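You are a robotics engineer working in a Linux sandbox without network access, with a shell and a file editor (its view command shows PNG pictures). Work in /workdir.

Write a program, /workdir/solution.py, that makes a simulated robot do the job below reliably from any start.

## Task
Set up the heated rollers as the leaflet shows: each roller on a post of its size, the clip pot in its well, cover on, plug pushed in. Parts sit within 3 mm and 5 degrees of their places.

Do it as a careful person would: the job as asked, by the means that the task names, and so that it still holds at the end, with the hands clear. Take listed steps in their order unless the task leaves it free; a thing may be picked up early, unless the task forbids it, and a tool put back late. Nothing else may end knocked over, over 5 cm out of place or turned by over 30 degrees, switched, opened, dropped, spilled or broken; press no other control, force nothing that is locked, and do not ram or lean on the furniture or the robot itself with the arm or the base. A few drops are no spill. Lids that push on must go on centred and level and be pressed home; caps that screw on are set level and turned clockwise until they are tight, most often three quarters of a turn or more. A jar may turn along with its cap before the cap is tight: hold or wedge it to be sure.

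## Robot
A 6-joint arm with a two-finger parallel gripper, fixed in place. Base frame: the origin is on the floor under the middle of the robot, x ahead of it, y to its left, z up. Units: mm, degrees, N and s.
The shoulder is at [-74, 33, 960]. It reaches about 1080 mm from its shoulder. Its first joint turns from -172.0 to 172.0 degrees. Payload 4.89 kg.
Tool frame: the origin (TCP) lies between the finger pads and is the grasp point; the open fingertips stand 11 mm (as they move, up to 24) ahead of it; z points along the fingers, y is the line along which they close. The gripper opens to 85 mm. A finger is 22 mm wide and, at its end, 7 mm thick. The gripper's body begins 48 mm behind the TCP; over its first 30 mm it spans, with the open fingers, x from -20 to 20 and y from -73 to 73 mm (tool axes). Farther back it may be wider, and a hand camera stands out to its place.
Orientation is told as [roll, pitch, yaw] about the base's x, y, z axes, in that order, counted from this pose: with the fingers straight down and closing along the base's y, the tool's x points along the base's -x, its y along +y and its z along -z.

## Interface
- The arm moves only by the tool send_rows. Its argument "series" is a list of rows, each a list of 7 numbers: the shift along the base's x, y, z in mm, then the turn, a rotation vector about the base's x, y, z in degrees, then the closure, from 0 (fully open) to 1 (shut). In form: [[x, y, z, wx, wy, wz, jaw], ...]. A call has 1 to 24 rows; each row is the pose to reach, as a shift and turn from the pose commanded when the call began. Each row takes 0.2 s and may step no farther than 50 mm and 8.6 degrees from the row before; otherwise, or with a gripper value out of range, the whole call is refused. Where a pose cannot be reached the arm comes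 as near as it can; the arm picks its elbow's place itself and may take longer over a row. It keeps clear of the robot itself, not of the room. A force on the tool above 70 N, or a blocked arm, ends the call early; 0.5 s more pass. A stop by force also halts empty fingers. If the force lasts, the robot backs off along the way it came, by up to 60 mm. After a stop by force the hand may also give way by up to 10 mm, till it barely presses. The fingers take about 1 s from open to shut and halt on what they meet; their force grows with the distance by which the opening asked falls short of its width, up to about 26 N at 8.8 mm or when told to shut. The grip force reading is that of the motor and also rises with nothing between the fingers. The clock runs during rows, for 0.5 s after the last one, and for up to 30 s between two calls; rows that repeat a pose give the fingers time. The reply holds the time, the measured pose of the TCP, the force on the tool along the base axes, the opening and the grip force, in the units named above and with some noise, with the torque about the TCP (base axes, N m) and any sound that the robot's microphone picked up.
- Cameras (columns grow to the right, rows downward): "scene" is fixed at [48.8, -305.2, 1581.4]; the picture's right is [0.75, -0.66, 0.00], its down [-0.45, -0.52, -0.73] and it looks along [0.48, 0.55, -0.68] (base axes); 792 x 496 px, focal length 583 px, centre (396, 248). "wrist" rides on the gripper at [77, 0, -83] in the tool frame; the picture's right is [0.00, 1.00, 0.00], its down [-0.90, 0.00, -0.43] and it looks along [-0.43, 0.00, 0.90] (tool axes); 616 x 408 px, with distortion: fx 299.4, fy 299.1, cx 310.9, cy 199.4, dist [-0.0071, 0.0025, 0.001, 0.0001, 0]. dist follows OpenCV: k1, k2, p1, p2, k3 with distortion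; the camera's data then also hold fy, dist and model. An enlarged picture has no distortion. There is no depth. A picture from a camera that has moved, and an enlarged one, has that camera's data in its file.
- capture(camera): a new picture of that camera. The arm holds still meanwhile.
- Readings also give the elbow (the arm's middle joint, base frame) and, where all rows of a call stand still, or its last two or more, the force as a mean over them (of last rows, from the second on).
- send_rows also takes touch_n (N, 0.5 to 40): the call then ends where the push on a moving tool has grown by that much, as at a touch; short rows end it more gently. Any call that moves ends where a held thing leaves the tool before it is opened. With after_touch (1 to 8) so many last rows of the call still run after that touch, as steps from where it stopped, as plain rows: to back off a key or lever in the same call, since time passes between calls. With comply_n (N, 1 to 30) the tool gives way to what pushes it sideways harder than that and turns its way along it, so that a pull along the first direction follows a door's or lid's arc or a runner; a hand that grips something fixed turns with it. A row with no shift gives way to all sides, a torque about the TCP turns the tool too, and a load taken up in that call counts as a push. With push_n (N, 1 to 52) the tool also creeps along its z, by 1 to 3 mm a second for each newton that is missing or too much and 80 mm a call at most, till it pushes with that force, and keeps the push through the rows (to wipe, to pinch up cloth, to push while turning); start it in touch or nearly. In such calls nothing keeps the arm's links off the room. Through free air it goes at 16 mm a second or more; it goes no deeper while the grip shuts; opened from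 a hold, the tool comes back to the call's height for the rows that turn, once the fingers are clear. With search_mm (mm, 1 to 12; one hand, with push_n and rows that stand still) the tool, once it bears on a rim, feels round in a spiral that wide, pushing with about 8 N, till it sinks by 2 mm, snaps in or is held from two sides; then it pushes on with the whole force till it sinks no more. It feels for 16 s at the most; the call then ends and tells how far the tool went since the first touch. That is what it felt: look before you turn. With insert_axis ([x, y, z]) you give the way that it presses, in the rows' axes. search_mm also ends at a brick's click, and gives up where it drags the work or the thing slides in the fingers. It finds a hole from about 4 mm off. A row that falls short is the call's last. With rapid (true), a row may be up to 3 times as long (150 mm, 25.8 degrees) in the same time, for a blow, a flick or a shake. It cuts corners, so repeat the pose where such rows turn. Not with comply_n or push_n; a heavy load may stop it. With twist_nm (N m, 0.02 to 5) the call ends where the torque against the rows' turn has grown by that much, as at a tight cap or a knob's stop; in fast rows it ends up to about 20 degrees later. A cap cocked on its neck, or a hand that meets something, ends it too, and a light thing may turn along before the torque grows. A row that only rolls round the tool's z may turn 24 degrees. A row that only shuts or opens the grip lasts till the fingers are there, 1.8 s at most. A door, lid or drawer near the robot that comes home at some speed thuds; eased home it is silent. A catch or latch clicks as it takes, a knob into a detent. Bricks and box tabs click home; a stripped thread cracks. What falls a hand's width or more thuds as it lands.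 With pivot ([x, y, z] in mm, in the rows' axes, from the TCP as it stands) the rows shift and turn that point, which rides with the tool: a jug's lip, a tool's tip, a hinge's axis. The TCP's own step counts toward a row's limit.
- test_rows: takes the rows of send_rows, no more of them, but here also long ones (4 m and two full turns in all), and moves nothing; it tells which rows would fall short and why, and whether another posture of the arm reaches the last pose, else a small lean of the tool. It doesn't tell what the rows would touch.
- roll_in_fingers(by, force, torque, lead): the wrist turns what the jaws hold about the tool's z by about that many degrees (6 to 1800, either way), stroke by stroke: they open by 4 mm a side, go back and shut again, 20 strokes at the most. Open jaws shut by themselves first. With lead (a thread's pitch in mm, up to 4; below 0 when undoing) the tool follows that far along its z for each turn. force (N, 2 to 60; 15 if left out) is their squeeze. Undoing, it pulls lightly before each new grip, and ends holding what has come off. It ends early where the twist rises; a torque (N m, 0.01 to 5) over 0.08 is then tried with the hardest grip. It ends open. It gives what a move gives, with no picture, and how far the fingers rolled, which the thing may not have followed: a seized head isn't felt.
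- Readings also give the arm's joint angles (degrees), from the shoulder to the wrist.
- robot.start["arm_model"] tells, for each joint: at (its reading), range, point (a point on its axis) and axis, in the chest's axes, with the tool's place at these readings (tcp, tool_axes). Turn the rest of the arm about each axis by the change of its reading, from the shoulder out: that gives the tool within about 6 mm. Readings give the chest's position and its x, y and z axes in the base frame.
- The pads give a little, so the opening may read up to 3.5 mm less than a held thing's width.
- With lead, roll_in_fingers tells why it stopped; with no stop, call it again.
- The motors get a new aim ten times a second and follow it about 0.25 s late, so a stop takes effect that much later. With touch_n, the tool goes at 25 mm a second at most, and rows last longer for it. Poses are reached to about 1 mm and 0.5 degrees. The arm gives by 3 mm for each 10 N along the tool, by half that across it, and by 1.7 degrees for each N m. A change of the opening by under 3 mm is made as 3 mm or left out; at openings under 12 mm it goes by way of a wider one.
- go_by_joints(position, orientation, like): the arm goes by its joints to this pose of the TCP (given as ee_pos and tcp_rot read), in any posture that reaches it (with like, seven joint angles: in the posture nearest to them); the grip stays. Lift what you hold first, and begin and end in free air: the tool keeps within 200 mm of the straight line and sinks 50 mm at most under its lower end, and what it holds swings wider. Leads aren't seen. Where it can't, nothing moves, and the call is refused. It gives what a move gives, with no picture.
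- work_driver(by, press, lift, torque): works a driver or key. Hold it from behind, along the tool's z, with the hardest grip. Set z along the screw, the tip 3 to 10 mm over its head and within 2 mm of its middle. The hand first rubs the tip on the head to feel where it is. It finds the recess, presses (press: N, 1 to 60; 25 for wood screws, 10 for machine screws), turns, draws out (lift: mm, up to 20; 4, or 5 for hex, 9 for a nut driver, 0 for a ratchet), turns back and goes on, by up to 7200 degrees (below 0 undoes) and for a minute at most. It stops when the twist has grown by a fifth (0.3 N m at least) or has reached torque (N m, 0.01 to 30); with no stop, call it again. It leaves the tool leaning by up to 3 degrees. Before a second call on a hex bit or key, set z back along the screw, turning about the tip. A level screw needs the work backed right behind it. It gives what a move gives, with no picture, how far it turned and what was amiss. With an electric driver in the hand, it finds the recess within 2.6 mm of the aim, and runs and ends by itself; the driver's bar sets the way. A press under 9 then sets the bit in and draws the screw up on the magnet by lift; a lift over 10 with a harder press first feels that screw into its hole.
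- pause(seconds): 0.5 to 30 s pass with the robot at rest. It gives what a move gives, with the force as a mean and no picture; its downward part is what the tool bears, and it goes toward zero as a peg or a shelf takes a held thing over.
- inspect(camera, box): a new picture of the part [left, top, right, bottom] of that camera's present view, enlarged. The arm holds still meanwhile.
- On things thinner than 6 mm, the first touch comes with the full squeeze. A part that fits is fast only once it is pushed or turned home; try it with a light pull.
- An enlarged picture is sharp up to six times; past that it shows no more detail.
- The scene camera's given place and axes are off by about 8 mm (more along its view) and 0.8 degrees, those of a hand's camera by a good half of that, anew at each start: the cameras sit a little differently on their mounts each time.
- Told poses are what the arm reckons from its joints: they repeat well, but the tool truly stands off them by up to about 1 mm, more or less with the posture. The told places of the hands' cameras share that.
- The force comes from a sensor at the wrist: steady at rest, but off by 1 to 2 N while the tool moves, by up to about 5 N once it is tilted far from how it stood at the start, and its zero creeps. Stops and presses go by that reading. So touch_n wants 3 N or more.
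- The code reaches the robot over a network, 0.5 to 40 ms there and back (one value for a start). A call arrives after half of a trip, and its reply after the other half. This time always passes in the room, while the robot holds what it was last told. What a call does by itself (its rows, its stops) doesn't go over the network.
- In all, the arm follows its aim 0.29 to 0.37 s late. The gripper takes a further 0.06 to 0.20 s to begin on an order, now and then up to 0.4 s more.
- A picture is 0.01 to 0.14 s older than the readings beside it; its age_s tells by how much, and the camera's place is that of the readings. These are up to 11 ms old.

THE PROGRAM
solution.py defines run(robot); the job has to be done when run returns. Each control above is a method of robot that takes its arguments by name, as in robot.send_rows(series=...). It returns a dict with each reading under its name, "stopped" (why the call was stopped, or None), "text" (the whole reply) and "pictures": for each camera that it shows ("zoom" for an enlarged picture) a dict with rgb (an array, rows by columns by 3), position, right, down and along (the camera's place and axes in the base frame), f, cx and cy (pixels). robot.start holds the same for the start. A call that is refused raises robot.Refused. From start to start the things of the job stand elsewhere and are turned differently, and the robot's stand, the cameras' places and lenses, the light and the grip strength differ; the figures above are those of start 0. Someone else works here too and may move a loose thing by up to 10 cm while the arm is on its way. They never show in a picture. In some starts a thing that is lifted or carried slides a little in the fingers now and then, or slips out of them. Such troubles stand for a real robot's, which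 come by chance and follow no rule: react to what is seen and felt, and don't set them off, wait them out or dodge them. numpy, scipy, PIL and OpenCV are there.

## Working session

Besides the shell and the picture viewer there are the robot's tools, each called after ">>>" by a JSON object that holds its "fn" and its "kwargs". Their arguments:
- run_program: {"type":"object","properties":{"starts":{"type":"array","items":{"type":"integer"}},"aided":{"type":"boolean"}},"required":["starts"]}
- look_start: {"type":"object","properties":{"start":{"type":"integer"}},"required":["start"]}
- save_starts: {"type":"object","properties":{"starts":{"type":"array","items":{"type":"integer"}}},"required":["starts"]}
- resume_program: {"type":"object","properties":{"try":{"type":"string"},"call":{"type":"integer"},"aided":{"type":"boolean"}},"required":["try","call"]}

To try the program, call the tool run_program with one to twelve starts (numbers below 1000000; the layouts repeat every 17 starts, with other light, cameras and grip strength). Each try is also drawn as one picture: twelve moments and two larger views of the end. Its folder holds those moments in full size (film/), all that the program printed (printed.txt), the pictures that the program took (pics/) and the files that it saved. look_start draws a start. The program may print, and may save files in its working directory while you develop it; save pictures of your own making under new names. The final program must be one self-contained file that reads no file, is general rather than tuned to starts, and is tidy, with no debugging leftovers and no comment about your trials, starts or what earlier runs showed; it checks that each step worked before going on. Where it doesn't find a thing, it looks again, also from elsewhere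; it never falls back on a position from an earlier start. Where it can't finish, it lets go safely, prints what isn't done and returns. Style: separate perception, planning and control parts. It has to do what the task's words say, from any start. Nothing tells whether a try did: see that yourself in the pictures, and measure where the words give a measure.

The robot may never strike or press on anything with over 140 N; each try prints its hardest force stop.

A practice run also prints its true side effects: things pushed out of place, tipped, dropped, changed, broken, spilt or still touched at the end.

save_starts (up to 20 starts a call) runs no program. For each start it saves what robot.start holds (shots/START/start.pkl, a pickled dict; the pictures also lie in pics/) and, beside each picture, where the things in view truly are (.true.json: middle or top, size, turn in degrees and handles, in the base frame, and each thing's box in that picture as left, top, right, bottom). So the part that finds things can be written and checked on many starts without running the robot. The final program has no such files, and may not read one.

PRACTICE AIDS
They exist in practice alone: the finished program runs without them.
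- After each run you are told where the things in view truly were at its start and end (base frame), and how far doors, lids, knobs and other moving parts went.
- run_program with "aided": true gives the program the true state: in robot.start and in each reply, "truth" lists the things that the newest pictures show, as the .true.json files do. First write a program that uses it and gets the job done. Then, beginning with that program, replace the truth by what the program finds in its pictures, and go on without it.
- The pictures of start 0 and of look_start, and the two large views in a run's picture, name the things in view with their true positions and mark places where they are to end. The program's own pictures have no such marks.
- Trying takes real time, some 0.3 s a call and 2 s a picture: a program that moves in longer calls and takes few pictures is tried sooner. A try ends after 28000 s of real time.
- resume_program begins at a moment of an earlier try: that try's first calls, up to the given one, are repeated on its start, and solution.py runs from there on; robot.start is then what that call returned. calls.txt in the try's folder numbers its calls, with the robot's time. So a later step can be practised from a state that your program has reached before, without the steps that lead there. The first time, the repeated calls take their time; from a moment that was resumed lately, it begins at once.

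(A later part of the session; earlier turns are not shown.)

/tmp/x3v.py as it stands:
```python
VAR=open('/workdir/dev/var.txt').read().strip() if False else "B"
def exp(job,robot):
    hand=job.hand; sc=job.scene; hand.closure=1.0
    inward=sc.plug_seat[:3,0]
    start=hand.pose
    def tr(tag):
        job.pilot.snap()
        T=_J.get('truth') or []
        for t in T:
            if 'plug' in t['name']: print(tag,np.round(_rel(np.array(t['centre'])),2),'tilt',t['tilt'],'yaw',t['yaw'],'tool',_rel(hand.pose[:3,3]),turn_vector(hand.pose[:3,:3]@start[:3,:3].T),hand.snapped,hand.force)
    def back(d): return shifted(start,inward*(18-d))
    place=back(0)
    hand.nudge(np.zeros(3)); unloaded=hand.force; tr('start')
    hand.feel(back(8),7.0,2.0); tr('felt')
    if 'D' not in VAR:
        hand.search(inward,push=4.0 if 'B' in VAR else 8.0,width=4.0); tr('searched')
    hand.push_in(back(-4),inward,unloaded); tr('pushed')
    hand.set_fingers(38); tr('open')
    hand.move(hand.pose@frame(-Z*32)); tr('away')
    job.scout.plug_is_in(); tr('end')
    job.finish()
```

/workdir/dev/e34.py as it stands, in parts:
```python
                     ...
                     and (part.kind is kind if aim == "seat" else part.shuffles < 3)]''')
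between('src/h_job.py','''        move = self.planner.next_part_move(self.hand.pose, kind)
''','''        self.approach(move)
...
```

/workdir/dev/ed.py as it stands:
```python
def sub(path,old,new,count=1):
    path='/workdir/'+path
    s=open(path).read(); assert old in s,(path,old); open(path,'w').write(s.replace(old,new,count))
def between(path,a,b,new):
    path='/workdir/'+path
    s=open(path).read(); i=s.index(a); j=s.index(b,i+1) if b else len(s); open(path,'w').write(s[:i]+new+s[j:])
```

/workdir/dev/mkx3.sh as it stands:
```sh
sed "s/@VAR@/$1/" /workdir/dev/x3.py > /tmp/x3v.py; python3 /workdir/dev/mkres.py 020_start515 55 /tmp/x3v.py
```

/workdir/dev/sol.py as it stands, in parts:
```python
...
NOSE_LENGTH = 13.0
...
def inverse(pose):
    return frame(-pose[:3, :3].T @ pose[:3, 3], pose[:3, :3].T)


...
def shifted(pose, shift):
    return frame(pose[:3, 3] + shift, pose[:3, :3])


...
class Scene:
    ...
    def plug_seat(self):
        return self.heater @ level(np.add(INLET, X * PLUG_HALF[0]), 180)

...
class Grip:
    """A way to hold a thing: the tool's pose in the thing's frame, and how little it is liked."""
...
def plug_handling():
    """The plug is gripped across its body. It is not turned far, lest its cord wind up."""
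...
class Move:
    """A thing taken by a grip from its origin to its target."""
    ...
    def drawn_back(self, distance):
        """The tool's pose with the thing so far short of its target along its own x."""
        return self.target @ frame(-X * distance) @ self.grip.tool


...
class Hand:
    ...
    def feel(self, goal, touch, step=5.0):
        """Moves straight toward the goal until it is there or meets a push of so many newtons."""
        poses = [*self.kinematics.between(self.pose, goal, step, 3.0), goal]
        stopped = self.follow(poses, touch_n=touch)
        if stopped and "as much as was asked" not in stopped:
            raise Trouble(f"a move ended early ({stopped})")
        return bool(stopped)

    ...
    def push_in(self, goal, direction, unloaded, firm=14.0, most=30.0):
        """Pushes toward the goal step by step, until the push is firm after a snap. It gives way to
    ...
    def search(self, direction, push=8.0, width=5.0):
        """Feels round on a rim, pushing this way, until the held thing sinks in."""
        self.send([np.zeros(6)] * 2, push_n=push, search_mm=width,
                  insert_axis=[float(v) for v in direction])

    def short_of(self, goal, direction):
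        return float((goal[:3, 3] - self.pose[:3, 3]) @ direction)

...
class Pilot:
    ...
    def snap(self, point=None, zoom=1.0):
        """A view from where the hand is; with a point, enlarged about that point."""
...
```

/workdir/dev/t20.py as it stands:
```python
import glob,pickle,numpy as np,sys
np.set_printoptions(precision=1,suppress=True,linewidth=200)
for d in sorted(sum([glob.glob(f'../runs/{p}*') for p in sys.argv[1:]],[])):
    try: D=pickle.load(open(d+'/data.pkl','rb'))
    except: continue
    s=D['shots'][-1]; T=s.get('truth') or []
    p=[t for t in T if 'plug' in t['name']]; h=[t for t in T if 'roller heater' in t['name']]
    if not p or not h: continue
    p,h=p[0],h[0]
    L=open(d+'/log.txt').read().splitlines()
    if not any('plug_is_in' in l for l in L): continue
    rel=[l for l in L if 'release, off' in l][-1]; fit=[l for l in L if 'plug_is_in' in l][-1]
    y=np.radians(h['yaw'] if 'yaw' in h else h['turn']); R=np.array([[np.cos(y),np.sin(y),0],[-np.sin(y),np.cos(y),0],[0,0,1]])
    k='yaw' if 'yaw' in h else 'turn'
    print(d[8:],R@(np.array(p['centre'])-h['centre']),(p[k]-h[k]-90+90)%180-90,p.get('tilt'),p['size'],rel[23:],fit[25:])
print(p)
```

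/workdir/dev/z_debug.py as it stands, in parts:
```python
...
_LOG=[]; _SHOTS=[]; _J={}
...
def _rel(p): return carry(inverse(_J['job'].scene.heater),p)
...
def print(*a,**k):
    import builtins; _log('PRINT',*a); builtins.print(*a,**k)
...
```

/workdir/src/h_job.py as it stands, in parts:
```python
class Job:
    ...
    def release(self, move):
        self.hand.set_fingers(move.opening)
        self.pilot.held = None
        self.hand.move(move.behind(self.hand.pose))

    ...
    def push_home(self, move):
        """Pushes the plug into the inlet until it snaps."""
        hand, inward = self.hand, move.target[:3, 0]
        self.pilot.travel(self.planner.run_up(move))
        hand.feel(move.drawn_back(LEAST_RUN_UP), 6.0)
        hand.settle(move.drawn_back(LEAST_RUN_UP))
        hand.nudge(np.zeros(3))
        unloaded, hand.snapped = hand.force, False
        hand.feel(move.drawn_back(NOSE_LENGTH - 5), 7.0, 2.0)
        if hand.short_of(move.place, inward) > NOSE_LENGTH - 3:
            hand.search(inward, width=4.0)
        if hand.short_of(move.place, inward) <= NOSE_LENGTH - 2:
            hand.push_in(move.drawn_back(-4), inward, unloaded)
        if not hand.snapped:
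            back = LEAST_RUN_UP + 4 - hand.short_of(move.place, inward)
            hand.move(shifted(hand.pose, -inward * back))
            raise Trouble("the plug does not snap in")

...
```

```bash
cd /workdir/dev && python3 t20.py 011 012 016 017 018 | cut -c1-62 | head -40 | awk '{printf "%s | ", $0} NR%2==0{print ""}'; python3 - <<'E'
from ed import *
sub('src/h_job.py','''        hand.feel(move.drawn_back(NOSE_LENGTH - 5), 7.0, 2.0)
        if hand.short_of(move.place, inward) > NOSE_LENGTH - 3:
            hand.search(inward, width=4.0)
''','''        entered = move.drawn_back(NOSE_LENGTH - 5)
        hand.feel(entered, 7.0, 2.0)
        if hand.short_of(entered, inward) > 2:
            hand.push_in(entered, inward, unloaded, most=9.0)
        if hand.short_of(entered, inward) > 2:
            hand.search(inward, width=4.0)
''')
sub('src/h_job.py','''        if hand.short_of(move.place, inward) <= NOSE_LENGTH - 2:
''','''        if hand.short_of(entered, inward) <= 3:
''')
E
cat > x3.py <<'E'
VAR=@VAR@
def exp(job,robot):
    hand=job.hand; sc=job.scene; hand.closure=1.0
    inward=sc.plug_seat[:3,0]
    start=hand.pose
    def tr(tag):
        job.pilot.snap()
        T=_J.get('truth') or []
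        for t in T:
            if 'plug' in t['name']: print(tag,np.round(_rel(np.array(t['centre'])),2),'tilt',t['tilt'],'yaw',t['yaw'],hand.snapped,hand.force)
    place=shifted(start,inward*18+sc.heater[:3,1]*VAR[0]+Z*VAR[1])
    move=Move(plug_handling(),sc.plug_seat,Grip(inverse(sc.plug_seat)@place,24.0),sc.plug_seat,0.0)
    job.pilot.held=move
    job.push_home(move); tr('pushed')
    job.release(move); tr('away')
    for l in _LOG[:]:
        if 'nudge' in l or 'send' in l or 'heard' in l: print(l[:125])
E
bash mkx3.sh "(1.2,0)"
```

```text
011_start0 [154.  30. -29.] 1.0 90 [24.0, 17.0, 43.0] [-0.9 -0 | 011_start14 [154.  30. -29.] 1.0 90 [24.0, 17.0, 43.0] [-1.  - | 
011_start2 [154.  30. -29.] 0.0 90 [24.0, 17.0, 43.0] [ 0.2 -0 | 011_start4 [154.  30. -29.] 2.0 90 [24.0, 17.0, 43.0] [-1.  -0 | 
011_start8 [154.  30. -29.] 1.0 90 [24.0, 17.0, 43.0] [-0.8 -0 | 012_start171 [154.  30. -29.] 1.0 90 [24.0, 17.0, 43.0] [-0.6  | 
012_start173 [153.  30. -29.] 1.0 90 [24.0, 17.0, 43.0] [-1.5  | 012_start175 [153.  30. -29.] 1.0 90 [24.0, 17.0, 43.0] [-2.1  | 
012_start176 [153.  31. -29.] 1.0 90 [24.0, 17.0, 43.0] [-1.5  | 012_start177 [203. 139. -45.] -90.0 90 [24.0, 17.0, 43.0] [ 0. | 
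012_start179 [153.  30. -29.] 0.0 90 [24.0, 17.0, 43.0] [-1.4  | 012_start180 [153.  30. -29.] 1.0 90 [24.0, 17.0, 43.0] [-0.5  | 
012_start181 [154.  30. -29.] 1.0 90 [24.0, 17.0, 43.0] [-2.2  | 012_start182 [154.1  31.1 -29. ] 1.0 90 [24.0, 17.0, 43.0] [-1 | 
012_start183 [154.  31. -29.] 1.0 90 [24.0, 17.0, 43.0] [-0.4  | 012_start185 [154.  31. -29.] 1.0 91 [24.0, 17.0, 43.0] [-1.2  | 
012_start186 [153.6  31.3 -29. ] 1.0 90 [24.0, 17.0, 43.0] [-0 | 016_start204 [155.  31. -29.] 4.0 90 [24.0, 17.0, 43.0] [-2.1  | 
016_start211 [154.  30. -29.] 2.0 90 [24.0, 17.0, 43.0] [ 0.3  | 016_start213 [154.  31. -29.] 4.0 90 [24.0, 17.0, 43.0] [-1.3  | 
016_start214 [155.  31. -29.] 4.0 91 [24.0, 17.0, 43.0] [0.3 0 | 016_start215 [155.  31. -29.] 4.0 91 [24.0, 17.0, 43.0] [-2.6  | 
016_start216 [154.9  31.8 -29. ] 4.0 91 [24.0, 17.0, 43.0] [-2 | 016_start217 [154.  30. -29.] 1.0 90 [24.0, 17.0, 43.0] [-1.   | 
016_start219 [154.  31. -29.] 3.0 90 [24.0, 17.0, 43.0] [-1.4  | 016_start220 [154.  30. -29.] 1.0 90 [24.0, 17.0, 43.0] [-1.2  | 
016_start228 [225. -39. -19.] 1.0 91 [24.0, 17.0, 43.0] [-15.5 | 016_start229 [154.  31. -29.] 3.0 90 [24.0, 17.0, 43.0] [-0.5  | 
017_start241 [154.  31. -29.] 1.0 90 [24.0, 17.0, 43.0] [ 0.8  | 017_start244 [153.5  29.3 -29. ] 2.0 90 [24.0, 17.0, 43.0] [ 0 | 
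017_start246 [153.  30. -29.] 1.0 90 [24.0, 17.0, 43.0] [-0.1  | 017_start253 [257. 153. -45.] -78.0 90 [24.0, 17.0, 43.0] [-1. | 
018_start240 [153.  30. -29.] 1.0 90 [24.0, 17.0, 43.0] [-0.5  | 018_start241 [154.  30. -29.] 0.0 90 [24.0, 17.0, 43.0] [ 0.2  | 
018_start243 [154.  30. -29.] 1.0 90 [24.0, 17.0, 43.0] [ 0.4  | 018_start245 [153.  30. -29.] 0.0 90 [24.0, 17.0, 43.0] [-1.1  | 
{'name': 'heater plug', 'centre': [754.0, 40.0, 748.0], 'size' | 
```

>>> {"fn": "resume_program", "kwargs": {"try": "020_start515", "call": 223, "aided": true}}

```text
start 515: the program ran to its end; ended at 384 s after 20 calls; force stops 0; side effects: none; picture: runs/024_start515/film.png
truly, at the start (base frame, mm): large hair roller middle [576.0, 571.0, 779.0], turned 141.0 degrees; large hair roller middle [632.0, 508.0, 779.0], turned -90.0 degrees; large hair roller middle [500.0, 441.0, 779.0], turned -90.0 degrees; large hair roller middle [566.0, 441.0, 779.0], turned -90.0 degrees; medium hair roller middle [315.0, 571.0, 771.0], turned 84.0 degrees; medium hair roller middle [566.0, 374.0, 779.0], turned -90.0 degrees; medium hair roller middle [632.0, 374.0, 779.0], turned -90.0 degrees; medium hair roller middle [566.0, 508.0, 779.0], turned -90.0 degrees; small hair roller middle [500.0, 508.0, 779.0], turned -90.0 degrees; small hair roller middle [493.0, 389.0, 779.0], turned -156.0 degrees; small hair roller middle [691.0, 570.0, 779.0], turned -134.0 degrees; small hair roller middle [655.0, 437.0, 779.0], turned 129.0 degrees; clip pot middle [704.0, 491.0, 778.0], turned -93.0 degrees; roller cover middle [627.0, -190.0, 791.0], turned 8.0 degrees; heater plug middle [704.0, -60.0, 748.0], turned 90.0 degrees; roller heater middle [555.0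, 160.0, 793.0], turned -90.0 degrees
truly, at the end (base frame, mm): large hair roller middle [601.0, 218.0, 829.0], turned 111.0 degrees; large hair roller middle [601.0, 162.0, 829.0], turned -120.0 degrees; large hair roller middle [601.0, 273.0, 829.0], turned -90.0 degrees; large hair roller middle [601.0, 106.0, 829.0], turned -89.0 degrees; medium hair roller middle [552.0, 161.0, 829.0], turned 24.0 degrees; medium hair roller middle [551.0, 217.0, 829.0], turned -105.0 degrees; medium hair roller middle [552.0, 105.0, 829.0], turned -89.0 degrees; medium hair roller middle [551.0, 273.0, 829.0], turned -120.0 degrees; small hair roller middle [507.0, 106.0, 829.0], turned -120.0 degrees; small hair roller middle [507.0, 273.0, 829.0], turned -171.0 degrees; small hair roller middle [507.0, 161.0, 829.0], turned -165.0 degrees; small hair roller middle [507.0, 217.0, 829.0], turned 114.0 degrees; clip pot middle [555.0, 53.0, 820.0], turned -138.0 degrees; roller cover middle [555.0, 160.0, 841.0], turned 90.0 degrees; heater plug middle [585.0, 6.0, 764.0], turned 1.0 degrees; roller heater middle [555.0, 160.0, 793.0], turned -90.0 degrees
pushed [154.2  29.9  23.4] tilt 89 yaw 0.0 True [  0.1 -17.2   1.8]
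away [154.2  29.9  23.4] tilt 90 yaw 1.0 True [-0.1  0.1 -0.2]
 363.0    send 6 {'touch_n': 6.0}  F [ 1.1 -0.1 -0.2] [187.9  31.5  44.7] 
 364.2    nudge [0. 0. 0.] F [ 1.  -0.2 -0.2] [188.   31.4  44.6] [-19.4   0.  -53.9]
 365.9    send 7 {'touch_n': 7.0} stopped in row 6: the force on the tool changed by as much a F [-0.4 -0.4 -0.1] [182.4  31.
 367.1    nudge [-0.2  1.5 -0.2] F [-1.1 -2.3 -0. ] [181.9  31.   44.9] [-18.9  -0.4 -54.1]
 368.4    nudge [-0.3  1.5 -0.2] F [-2.7 -5.7  1.9] [181.7  30.8  45. ] [-18.9  -0.4 -54.1]
 369.6    nudge [-0.6  1.5  0.1] F [ 0.3 -2.2  2. ] [177.9  30.7  44.7] [-19.1  -0.2 -54. ]
 370.8    nudge [-0.1  1.5  0.1] F [ 0.6 -2.8  1. ] [177.3  30.5  45. ] [-19.   -0.2 -54. ]
 372.0    nudge [-0.1  1.5 -0. ] F [ 1.1 -5.6  2.7] [176.2  30.5  44.8] [-18.9  -0.2 -54.1]
 373.2    nudge [0.  1.5 0.2] F [ 1.9 -7.5  0.3] [175.5  30.4  45. ] [-18.8  -0.2 -54.1]
 374.4    nudge [ 0.1  1.5 -0.1] F [ 0.1 -8.5  2.2] [174.8  30.6  44.9] [-18.8  -0.4 -54.1]
 375.6    nudge [-0.2  1.5  0.1] F [ 2.4 -6.7 -0.1] [172.8  30.4  45. ] [-18.7  -0.1 -54.1]
 376.9     ['heard: snap']
 376.9    nudge [ 0.2  1.5 -0.2] F [-0.1 -5.7  2.6] [171.1  30.5  45. ] [-18.9  -0.3 -54.1]
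 378.1    nudge [-0.2  1.5  0.2] F [  2.2 -10.1   0.1] [170.7  30.3  45.2] [-18.7  -0.2 -54.2]
 379.3    nudge [ 0.2  1.5 -0.2] F [  0.2 -13.3   2. ] [170.6  30.3  45.2] [-18.6  -0.2 -54.2]
 380.5    nudge [-0.1  1.5  0.1] F [  0.1 -17.2   1.8] [170.6  30.1  45.1] [-18.5  -0.3 -54.2]
```

```bash
cd /workdir && cat src/*.py > solution.py && python3 -c "import solution" && wc -l solution.py src/*.py && awk 'length>100' solution.py | head && ls
```

```text
  2599 solution.py
    99 src/a_head.py
   228 src/b_geometry.py
   377 src/c1_view.py
   143 src/c2_heater.py
   274 src/c3_parts.py
   125 src/c4_things.py
    94 src/d_arm.py
   126 src/e1_scene.py
   138 src/e2_grips.py
   265 src/e3_planner.py
   130 src/f_control.py
   315 src/g_scout.py
   285 src/h_job.py
  5198 total
dev
pics
runs
sheet.py
shots
solution.py
src
start0
truth_all.txt
```

```bash
cd /workdir && cat src/h_job.py
```

```text
class Job:
    """The steps of the leaflet, each of them checked, and the ways back from a step that failed."""

    MOST_TROUBLES = 8  # with the same things left to do
    MOST_STEPS = 150

    def __init__(self, robot):
        self.mishaps = (Trouble, robot.Refused, ValueError, cv2.error)  # the last two: a bad fit
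        self.scene = Scene()
        self.pilot = Pilot(robot, self.scene)
        self.hand, self.planner = self.pilot.hand, self.pilot.planner
        self.scout = Scout(self.pilot, self.scene)
        self.begun = False
        self.upset = False
        self.done = False
        self.balks = Counter()  # a kind of which no part can be taken is put off for a while

    def run(self):
        troubles = Counter()
        for _ in range(self.MOST_STEPS):
            if self.done:
                return
            step = self.next_step()
            try:
                step()
            except self.mishaps as trouble:
                print(f"Looking again: {trouble}.")
                self.upset = self.begun
                troubles[self.left_to_do()] += 1
                if max(troubles.values()) > self.MOST_TROUBLES:
                    break
        raise GiveUp("too many steps failed")

    def next_step(self):
        if not self.begun:
            return self.begin
        if self.upset:
            return self.recover
        if kinds := list(filter(self.scene.free_seats, KINDS)):
            return partial(self.bring_part, min(kinds, key=lambda kind: self.balks[kind] // 3))
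        if not self.scene.covered:
            return self.put_cover_on
        return self.finish if self.scene.plugged else self.plug_in

    def left_to_do(self):
        scene = self.scene
        left = [f"{len(scene.free_seats(kind))} x {kind.name}" for kind in KINDS
                if scene.free_seats(kind)]
        return ", ".join(left + ["cover"] * (not scene.covered) + ["plug"] * (not scene.plugged))

    # ---- The steps

    def begin(self):
        self.scout.first_look()
        self.begun = True

    def bring_part(self, kind):
        """One move toward seating a part of this kind."""
        move = self.planner.next_part_move(self.hand.pose, kind)
        for part in self.scene.loose:
            concerned = part is move.part if move else part.kind is kind
            if not part.well_known and (concerned or self.scene.on_heater(part)):
                self.scout.examine(part)
                return
        if move is None:
            self.balks[kind] += 1
            raise Trouble(f"no {kind.name} can be taken")
        self.approach(move)
        part = self.scout.sight_part(move.part)
        move = self.planner.next_part_move(self.hand.pose, kind, only=part)
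        if move is None:
            return
        self.take(move)
        if move.home:
            self.lower_home(move, POST_HEIGHT - DECK_HEIGHT + 8)
            self.release(move)
            self.scout.confirm_part(Part(kind, move.target))
        else:
            self.set_down(move, move.place)
            put = Part(part.kind, move.target)
            put.shuffles = part.shuffles + 1 if abs(put.tilt - part.tilt) < 5 else 0
            self.scene.add(put)

    def put_cover_on(self):
        scene, scout = self.scene, self.scout
        scout.find_cover()
        if not scene.cover_over_heater:
            scout.check_seats()
        if not scene.filled:
            raise Trouble("a part has left its place")
        move = self.planned(self.planner.cover_move)
        self.approach(move)
        scene.loose_cover = scout.sight_thing(move, scene.loose_cover)
        move = self.planned(self.planner.cover_move)
        self.take(move)
        self.lower_home(move, 20.0)
        self.hand.feel(shifted(self.hand.pose, -Z * 10), 10.0, 2.0)
        self.release(move)
        scout.confirm_cover()

    def plug_in(self):
        scene, scout = self.scene, self.scout
        if scout.plug_is_in():
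            return
        scout.find_plug()
        move = self.planned(self.planner.plug_move)
        self.approach(move)
        scene.loose_plug = scout.sight_thing(move, scene.loose_plug)
        move = self.planned(self.planner.plug_move)
        self.take(move)
        if move.then:
            move = self.change_grip(move)
        self.gauge_hold(move)
        self.push_home(move)
        self.release(move)

    def finish(self):
        self.scout.review_cover()
        self.done = True

    def recover(self):
        """Empties the hand and, while there are parts to seat, brings them up to date."""
        about = self.hand.pose[:3, 3]
        self.empty_hand()
        if not self.scene.filled:
            self.scout.check_seats()
            self.scout.survey(about)
        self.upset = False

    # ---- Taking and putting

    def planned(self, plan):
        move = plan(self.hand.pose)
        if move is None:
            raise Trouble("the next thing is out of reach")
        return move

    def approach(self, move):
        if abs(self.hand.opening - move.opening) > 2:
            self.hand.set_fingers(move.opening)
        self.pilot.travel(move.behind(move.pick))

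    def take(self, move):
        hand, name = self.hand, move.handling.name
        if max(gap(hand.pose, move.behind(move.pick))) > 0.8:
            self.approach(move)
        self.scout.fresh = False
        if move.part:
            self.scene.loose.remove(move.part)
        if hand.feel(move.pick, 6.0) and gap(hand.pose, move.pick)[0] > 2.5:
            self.planner.failed_picks.append(move.pick)
            raise Trouble(f"the fingers met something on their way to the {name}")
        hand.set_fingers(0.0)
        if not hand.holds(move.grip.width):
            self.planner.failed_picks.append(move.pick)
            raise Trouble(f"the fingers did not close on the {name}")
        if move.handling.name == "cover":
            self.scene.loose_cover = None
        self.pilot.held = move
        hand.move(move.above(move.pick))

    def release(self, move):
        self.hand.set_fingers(move.opening)
        self.pilot.held = None
        self.hand.move(move.behind(self.hand.pose))

    def set_down(self, move, pose):
        """Brings the tool down to this pose, or to where the thing touches, and lets go."""
        self.pilot.travel(move.above(pose))
        self.hand.feel(shifted(pose, -Z * 3), 4.0, 4.0)
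        self.release(move)

    def line_up(self, move):
        """Checks the hold and the heater from over the seat. False if the heater was moved."""
        scene, view = self.scene, self.pilot.snap()
        self.scout.check_hold(view, move)
        if move.part:
            view = view.hiding([Part(move.part.kind, view.tool @ inverse(move.grip.tool)).solid])
        seat = inverse(scene.heater) @ move.target
        in_place = self.scout.track_heater(view)
        if not in_place:
            self.scout.review_heater()
        move.target, cost = self.planner.best_target(
            self.hand.pose, move.handling, move.grip,
            scene.heater @ seat @ (SPINS if move.part else SPINS[:1]), scene.solids(), 0.0)
        if cost == np.inf:
            raise Trouble(f"the {move.handling.name} cannot be put home in this grip")
        return in_place

    def lower_home(self, move, free_height):
        """Lowers the thing into its seat, feeling its way for the last stretch."""
        hand = self.hand
        for attempt in range(4):
            self.pilot.travel(move.above(move.place))
            if not self.line_up(move):
                continue
            if max(gap(hand.pose, move.above(move.place))) > 3:
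                continue
            hand.move(shifted(move.place, Z * free_height))
            hand.feel(shifted(move.place, -Z * 6), 7.0)
            if attempt and hand.short_of(move.place, -Z) > 2.5:
                hand.search(-Z)
            if hand.short_of(move.place, -Z) <= 2.5:
                return
            hand.move(move.above(move.place))
        raise Trouble(f"the {move.handling.name} does not go home")

    def change_grip(self, move):
        """Draws the plug's low end along the table, pressing, until it lies level in the grip."""
        hand, after = self.hand, move.then
        drag = after.origin[:3, 0] * DRAG
        self.pilot.travel(after.above(shifted(after.pick, -drag)))
        self.pilot.held = after
        hand.press_down(shifted(after.pick, -Z * 2), drag / 14)
        hand.move(after.above(hand.pose))
        return after

    def gauge_hold(self, move):
        """Notes how the plug sits in the fingers; its height there is felt against the table."""
        hand, rest = self.hand, self.planner.touch_down(move)
        self.pilot.travel(move.above(rest @ move.grip.tool))
        self.scout.check_hold(self.pilot.snap(), move)
        down = rest @ move.grip.tool
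        if not hand.feel(shifted(down, -Z * 8), 4.0, 3.0):
            raise Trouble("the plug does not touch the table")
        hand.nudge(-Z * 2)
        move.grip = Grip(shifted(move.grip.tool, Z * hand.short_of(down, -Z)), move.grip.width)
        hand.move(move.above(hand.pose))

    def push_home(self, move):
        """Pushes the plug into the inlet until it snaps."""
        hand, inward = self.hand, move.target[:3, 0]
        self.pilot.travel(self.planner.run_up(move))
        hand.feel(move.drawn_back(LEAST_RUN_UP), 6.0)
        hand.settle(move.drawn_back(LEAST_RUN_UP))
        hand.nudge(np.zeros(3))
        unloaded, hand.snapped = hand.force, False
        entered = move.drawn_back(NOSE_LENGTH - 5)
        hand.feel(entered, 7.0, 2.0)
        if hand.short_of(entered, inward) > 2:
            hand.push_in(entered, inward, unloaded, most=9.0)
        if hand.short_of(entered, inward) > 2:
            hand.search(inward, width=4.0)
        if hand.short_of(entered, inward) <= 3:
            hand.push_in(move.drawn_back(-4), inward, unloaded)
        if not hand.snapped:
            back = LEAST_RUN_UP + 4 - hand.short_of(move.place, inward)
            hand.move(shifted(hand.pose, -inward * back))
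            raise Trouble("the plug does not snap in")

    def empty_hand(self):
        """Puts what the fingers hold back where it came from, or else straight down; backs away."""
        hand, move = self.hand, self.pilot.held
        if move and hand.holds(move.grip.width):
            if route := self.planner.route(hand.pose, move.above(move.pick), *self.pilot.bulk):
                hand.move(*route)
            with suppress(Trouble):
                hand.feel(shifted(hand.pose, Z * (self.scene.table - hand.pose[2, 3])), 4.0, 4.0)
            self.release(move)
        self.pilot.held = None
        if hand.closure == 1:
            hand.set_fingers(max(hand.opening + 10, 15))
        if hand.pose[2, 3] < self.scene.table + 160:
            hand.move(self.planner.way_out(hand.pose))

    def let_go(self):
        """Leaves nothing in the fingers, and the hand clear of the things."""
        if self.begun:
            with suppress(*self.mishaps):
                self.empty_hand()
            with suppress(*self.mishaps):
                self.scout.look_from_front(self.scout.place(0, 0, 70), 400)


def run(robot):
    job = Job(robot)
    try:
        job.run()
        outcome = "Done: rollers and pot seated, cover on, plug in."
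    except GiveUp as reason:
        outcome = f"Not done, as {reason}: {job.left_to_do()}."
    job.let_go()
    print(outcome)
```

```bash
cd /workdir/dev && cat mkx3.sh && bash mkx3.sh "(2,-1.5)" && cat ../src/f_control.py
```

```text
sed "s/@VAR@/$1/" /workdir/dev/x3.py > /tmp/x3v.py; python3 /workdir/dev/mkres.py 020_start515 55 /tmp/x3v.py


# ======================================================================================
# Control
# ======================================================================================

class Hand:
    """Sends motions to the robot and keeps its latest readings."""

    def __init__(self, robot, kinematics):
        self.robot = robot
        self.kinematics = kinematics
        self.reading = robot.start
        self.closure = 0.0
        self.snapped = False  # the last sound heard was a snap

    @property
    def pose(self):
        turned = Rotation.from_euler("xyz", self.reading["tcp_rot"], degrees=True).as_matrix()
        return frame(self.reading["ee_pos"], turned @ POINTING_DOWN)

    @property
    def opening(self):
        return float(np.clip(self.reading["gripper_width"], 0, FULL_OPENING))

    @property
    def force(self):
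        return np.array(self.reading.get("mean force", self.reading["force"]), float)

    def send(self, rows, **options):
        series = [[*map(float, row), self.closure] for row in rows]
        self.reading = self.robot.send_rows(series=series, **options)
        for line in self.reading["text"].splitlines():
            if "heard" in line:
                self.snapped = line.rfind("snap") > line.rfind("pop")
        return self.reading["stopped"]

    def follow(self, poses, **options):
        """Goes through the poses, one to a row. Returns why it stopped early, or None."""
        base = self.pose
        for first in range(0, len(poses), 21):
            chunk = poses[first:first + 21]
            rows = [[*(pose[:3, 3] - base[:3, 3]), *turn_vector(pose[:3, :3] @ base[:3, :3].T)]
                    for pose in chunk]
            stopped = self.send(rows, **options)
            if stopped:
                return stopped
            if "out of reach" in self.reading["text"]:
                return "out of reach"
            base = chunk[-1]
        return None

    def move(self, *waypoints, step=45.0):
        """Moves through free air, pausing at each waypoint so that no corner is cut."""
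        poses, last = [], self.pose
        for pose in waypoints:
            poses += [*self.kinematics.between(last, pose, step, 8.0), pose]
            last = pose
        stopped = self.follow(poses)
        if stopped:
            raise Trouble(f"a move ended early ({stopped})")

    def settle(self, pose, tolerance=0.45):
        """Takes out what is left between the arm's pose and the one asked."""
        for _ in range(3):
            distance, angle = gap(self.pose, pose)
            if distance < tolerance and angle < 0.3:
                break
            self.move(pose)

    def feel(self, goal, touch, step=5.0):
        """Moves straight toward the goal until it is there or meets a push of so many newtons."""
        poses = [*self.kinematics.between(self.pose, goal, step, 3.0), goal]
        stopped = self.follow(poses, touch_n=touch)
        if stopped and "as much as was asked" not in stopped:
            raise Trouble(f"a move ended early ({stopped})")
        return bool(stopped)

    def nudge(self, shift):
        """Shifts the arm's aim, even against a push, and waits for a steady force reading."""
        stopped = self.send([[*shift, 0, 0, 0]] * 3)
        if stopped:
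            raise Trouble(f"a move ended early ({stopped})")

    def press_down(self, goal, drag, most=35.0):
        """Goes down to the goal's height, dragging by so much at each step; then eases off."""
        aim = self.pose
        for _ in range(18):
            left = self.short_of(goal, -Z)
            if left < 0.5 or self.force[2] > most:
                break
            step = drag - Z * min(3.0, left + 1)
            self.nudge(step)
            aim = shifted(aim, step)
        self.nudge(self.pose[:3, 3] - aim[:3, 3])

    def push_in(self, goal, direction, unloaded, firm=14.0, most=30.0):
        """Pushes toward the goal step by step, until the push is firm after a snap. It gives way to
        the sides, and bears down a little so that the thing pushed against keeps its footing."""
        for _ in range(20):
            force = self.force - unloaded
            push = -force @ direction
            if self.short_of(goal, direction) < 0 or push > (firm if self.snapped else most):
                break
            aside = force - Z * 1.5 + direction * push
            self.nudge(1.5 * direction + np.clip(0.15 * aside, -1, 1))

    def search(self, direction, push=8.0, width=5.0):
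        """Feels round on a rim, pushing this way, until the held thing sinks in."""
        self.send([np.zeros(6)] * 2, push_n=push, search_mm=width,
                  insert_axis=[float(v) for v in direction])

    def short_of(self, goal, direction):
        return float((goal[:3, 3] - self.pose[:3, 3]) @ direction)

    def holds(self, width):
        return -4.0 < self.opening - width < 2.5

    def aim_fingers(self, opening):
        """Sets the opening that the fingers take during the next motion."""
        self.closure = float(np.clip(1 - opening / FULL_OPENING, 0, 1))

    def set_fingers(self, opening):
        self.aim_fingers(opening)
        self.send([np.zeros(6)])

    def picture(self, camera="wrist", box=None):
        if box is None:
            return self.robot.capture(camera=camera)["pictures"][camera]
        return self.robot.inspect(camera=camera, box=[int(v) for v in box])["pictures"]["zoom"]
```

>>> {"fn": "resume_program", "kwargs": {"try": "020_start515", "call": 223, "aided": true}}

```text
start 515: the program ran to its end; ended at 385 s after 19 calls; force stops 0; side effects: none; picture: runs/025_start515/film.png
truly, at the start (base frame, mm): large hair roller middle [576.0, 571.0, 779.0], turned 141.0 degrees; large hair roller middle [632.0, 508.0, 779.0], turned -90.0 degrees; large hair roller middle [500.0, 441.0, 779.0], turned -90.0 degrees; large hair roller middle [566.0, 441.0, 779.0], turned -90.0 degrees; medium hair roller middle [315.0, 571.0, 771.0], turned 84.0 degrees; medium hair roller middle [566.0, 374.0, 779.0], turned -90.0 degrees; medium hair roller middle [632.0, 374.0, 779.0], turned -90.0 degrees; medium hair roller middle [566.0, 508.0, 779.0], turned -90.0 degrees; small hair roller middle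 [500.0, 508.0, 779.0], turned -90.0 degrees; small hair roller middle [493.0, 389.0, 779.0], turned -156.0 degrees; small hair roller middle [691.0, 570.0, 779.0], turned -134.0 degrees; small hair roller middle [655.0, 437.0, 779.0], turned 129.0 degrees; clip pot middle [704.0, 491.0, 778.0], turned -93.0 degrees; roller cover middle [627.0, -190.0, 791.0], turned 8.0 degrees; heater plug middle [704.0, -60.0, 748.0], turned 90.0 degrees; roller heater middle [555.0, 160.0, 793.0], turned -90.0 degrees
truly, at the end (base frame, mm): large hair roller middle [601.0, 218.0, 829.0], turned 111.0 degrees; large hair roller middle [601.0, 162.0, 829.0], turned -120.0 degrees; large hair roller middle [601.0, 273.0, 829.0], turned -90.0 degrees; large hair roller middle [601.0, 106.0, 829.0], turned -89.0 degrees; medium hair roller middle [552.0, 161.0, 829.0], turned 24.0 degrees; medium hair roller middle [551.0, 217.0, 829.0], turned -105.0 degrees; medium hair roller middle [552.0, 105.0, 829.0], turned -89.0 degrees; medium hair roller middle [551.0, 273.0, 829.0], turned -120.0 degrees; small hair roller middle [507.0, 106.0, 829.0], turned -120.0 degrees; small hair roller middle [507.0, 273.0, 829.0], turned -171.0 degrees; small hair roller middle [507.0, 161.0, 829.0], turned -165.0 degrees; small hair roller middle [507.0, 217.0, 829.0], turned 114.0 degrees; clip pot middle [555.0, 53.0, 820.0], turned -138.0 degrees; roller cover middle [555.0, 160.0, 841.0], turned 90.0 degrees; heater plug middle [585.0, 6.0, 764.0], turned 2.0 degrees; roller heater middle [555.0, 160.0, 793.0], turned -90.0 degrees
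pushed [154.2  29.9  23.4] tilt 91 yaw 1.0 True [ -1.2 -17.5   0.3]
away [154.2  29.9  23.4] tilt 90 yaw 2.0 True [0.4 0.2 0.1]
 363.0    send 6 {'touch_n': 6.0}  F [ 1.1 -0.2 -0.2] [187.7  32.4  43. ] 
 364.2    nudge [0. 0. 0.] F [ 1.  -0.2 -0.2] [187.8  32.4  43. ] [-19.4   0.  -53.9]
 365.9    send 7 {'touch_n': 7.0} stopped in row 6: the force on the tool changed by as much a F [ 0.5 -0.2 -0.4] [183.7  32.
 367.1    nudge [-0.1  1.5 -0.2] F [ 0.5 -3.6 -0.5] [183.6  32.5  43.3] [-18.8  -0.1 -54.1]
 368.3    nudge [-0.1  1.5 -0.3] F [ 0.3 -7.7 -1.1] [183.5  32.4  43.5] [-18.6  -0.  -54.2]
 369.5    nudge [-0.1  1.5 -0.4] F [ -0.4 -11.6   0.4] [183.4  32.3  43.6] [-18.5  -0.  -54.2]
 374.1    send 2 {'push_n': 8.0, 'search_mm': 4.0, 'insert_axis': [-0.0046235042767982185, 0.9999893115469795, 0.0]} stopped 
 375.3    nudge [-0.1  1.5 -0.2] F [ 0.4 -3.9  0.3] [175.9  30.5  43.6] [-21.3  -0.  -53.2]
 376.5    nudge [-0.1  1.5 -0.1] F [ 0.2 -7.4 -0.2] [175.8  30.5  43.7] [-21.1  -0.  -53.3]
 377.7    nudge [-0.1  1.5 -0.2] F [ 0.4 -7.3  1.8] [174.1  30.6  43.5] [-21.2   0.1 -53.2]
 378.9     ['heard: snap']
 378.9    nudge [-0.1  1.5  0.1] F [ 0.4 -6.9  1.9] [172.   30.5  43.7] [-21.3   0.  -53.2]
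 380.2    nudge [-0.1  1.5  0.1] F [  0.8 -11.   -1.1] [171.6  30.4  44. ] [-20.8  -0.  -53.4]
 381.4    nudge [-0.   1.5 -0.4] F [  0.5 -11.7   0.5] [171.6  30.4  44. ] [-20.8   0.1 -53.4]
 382.6    nudge [-0.1  1.5 -0.1] F [ -1.2 -17.5   0.3] [171.4  30.6  44. ] [-20.4  -0.1 -53.5]
```

```bash
cd /workdir && cat src/*.py > solution.py && python3 -c "import solution" && md5sum solution.py && grep -nE "open\(|pickle|truth|np\.save|imwrite|TODO|debug|start [0-9]|trial" solution.py; grep -n "print(" solution.py; python3 -c "
for s in [697,704,711,696,706,708,709,705,701,707,710,699]: print(s, s%17)"
```

```text
b699cd12693de3626290b2d10ef00b1c  solution.py
2343:                print(f"Looking again: {trouble}.")
2599:    print(outcome)
697 0
704 7
711 14
696 16
706 9
708 11
709 12
705 8
701 4
707 10
710 13
699 2
```

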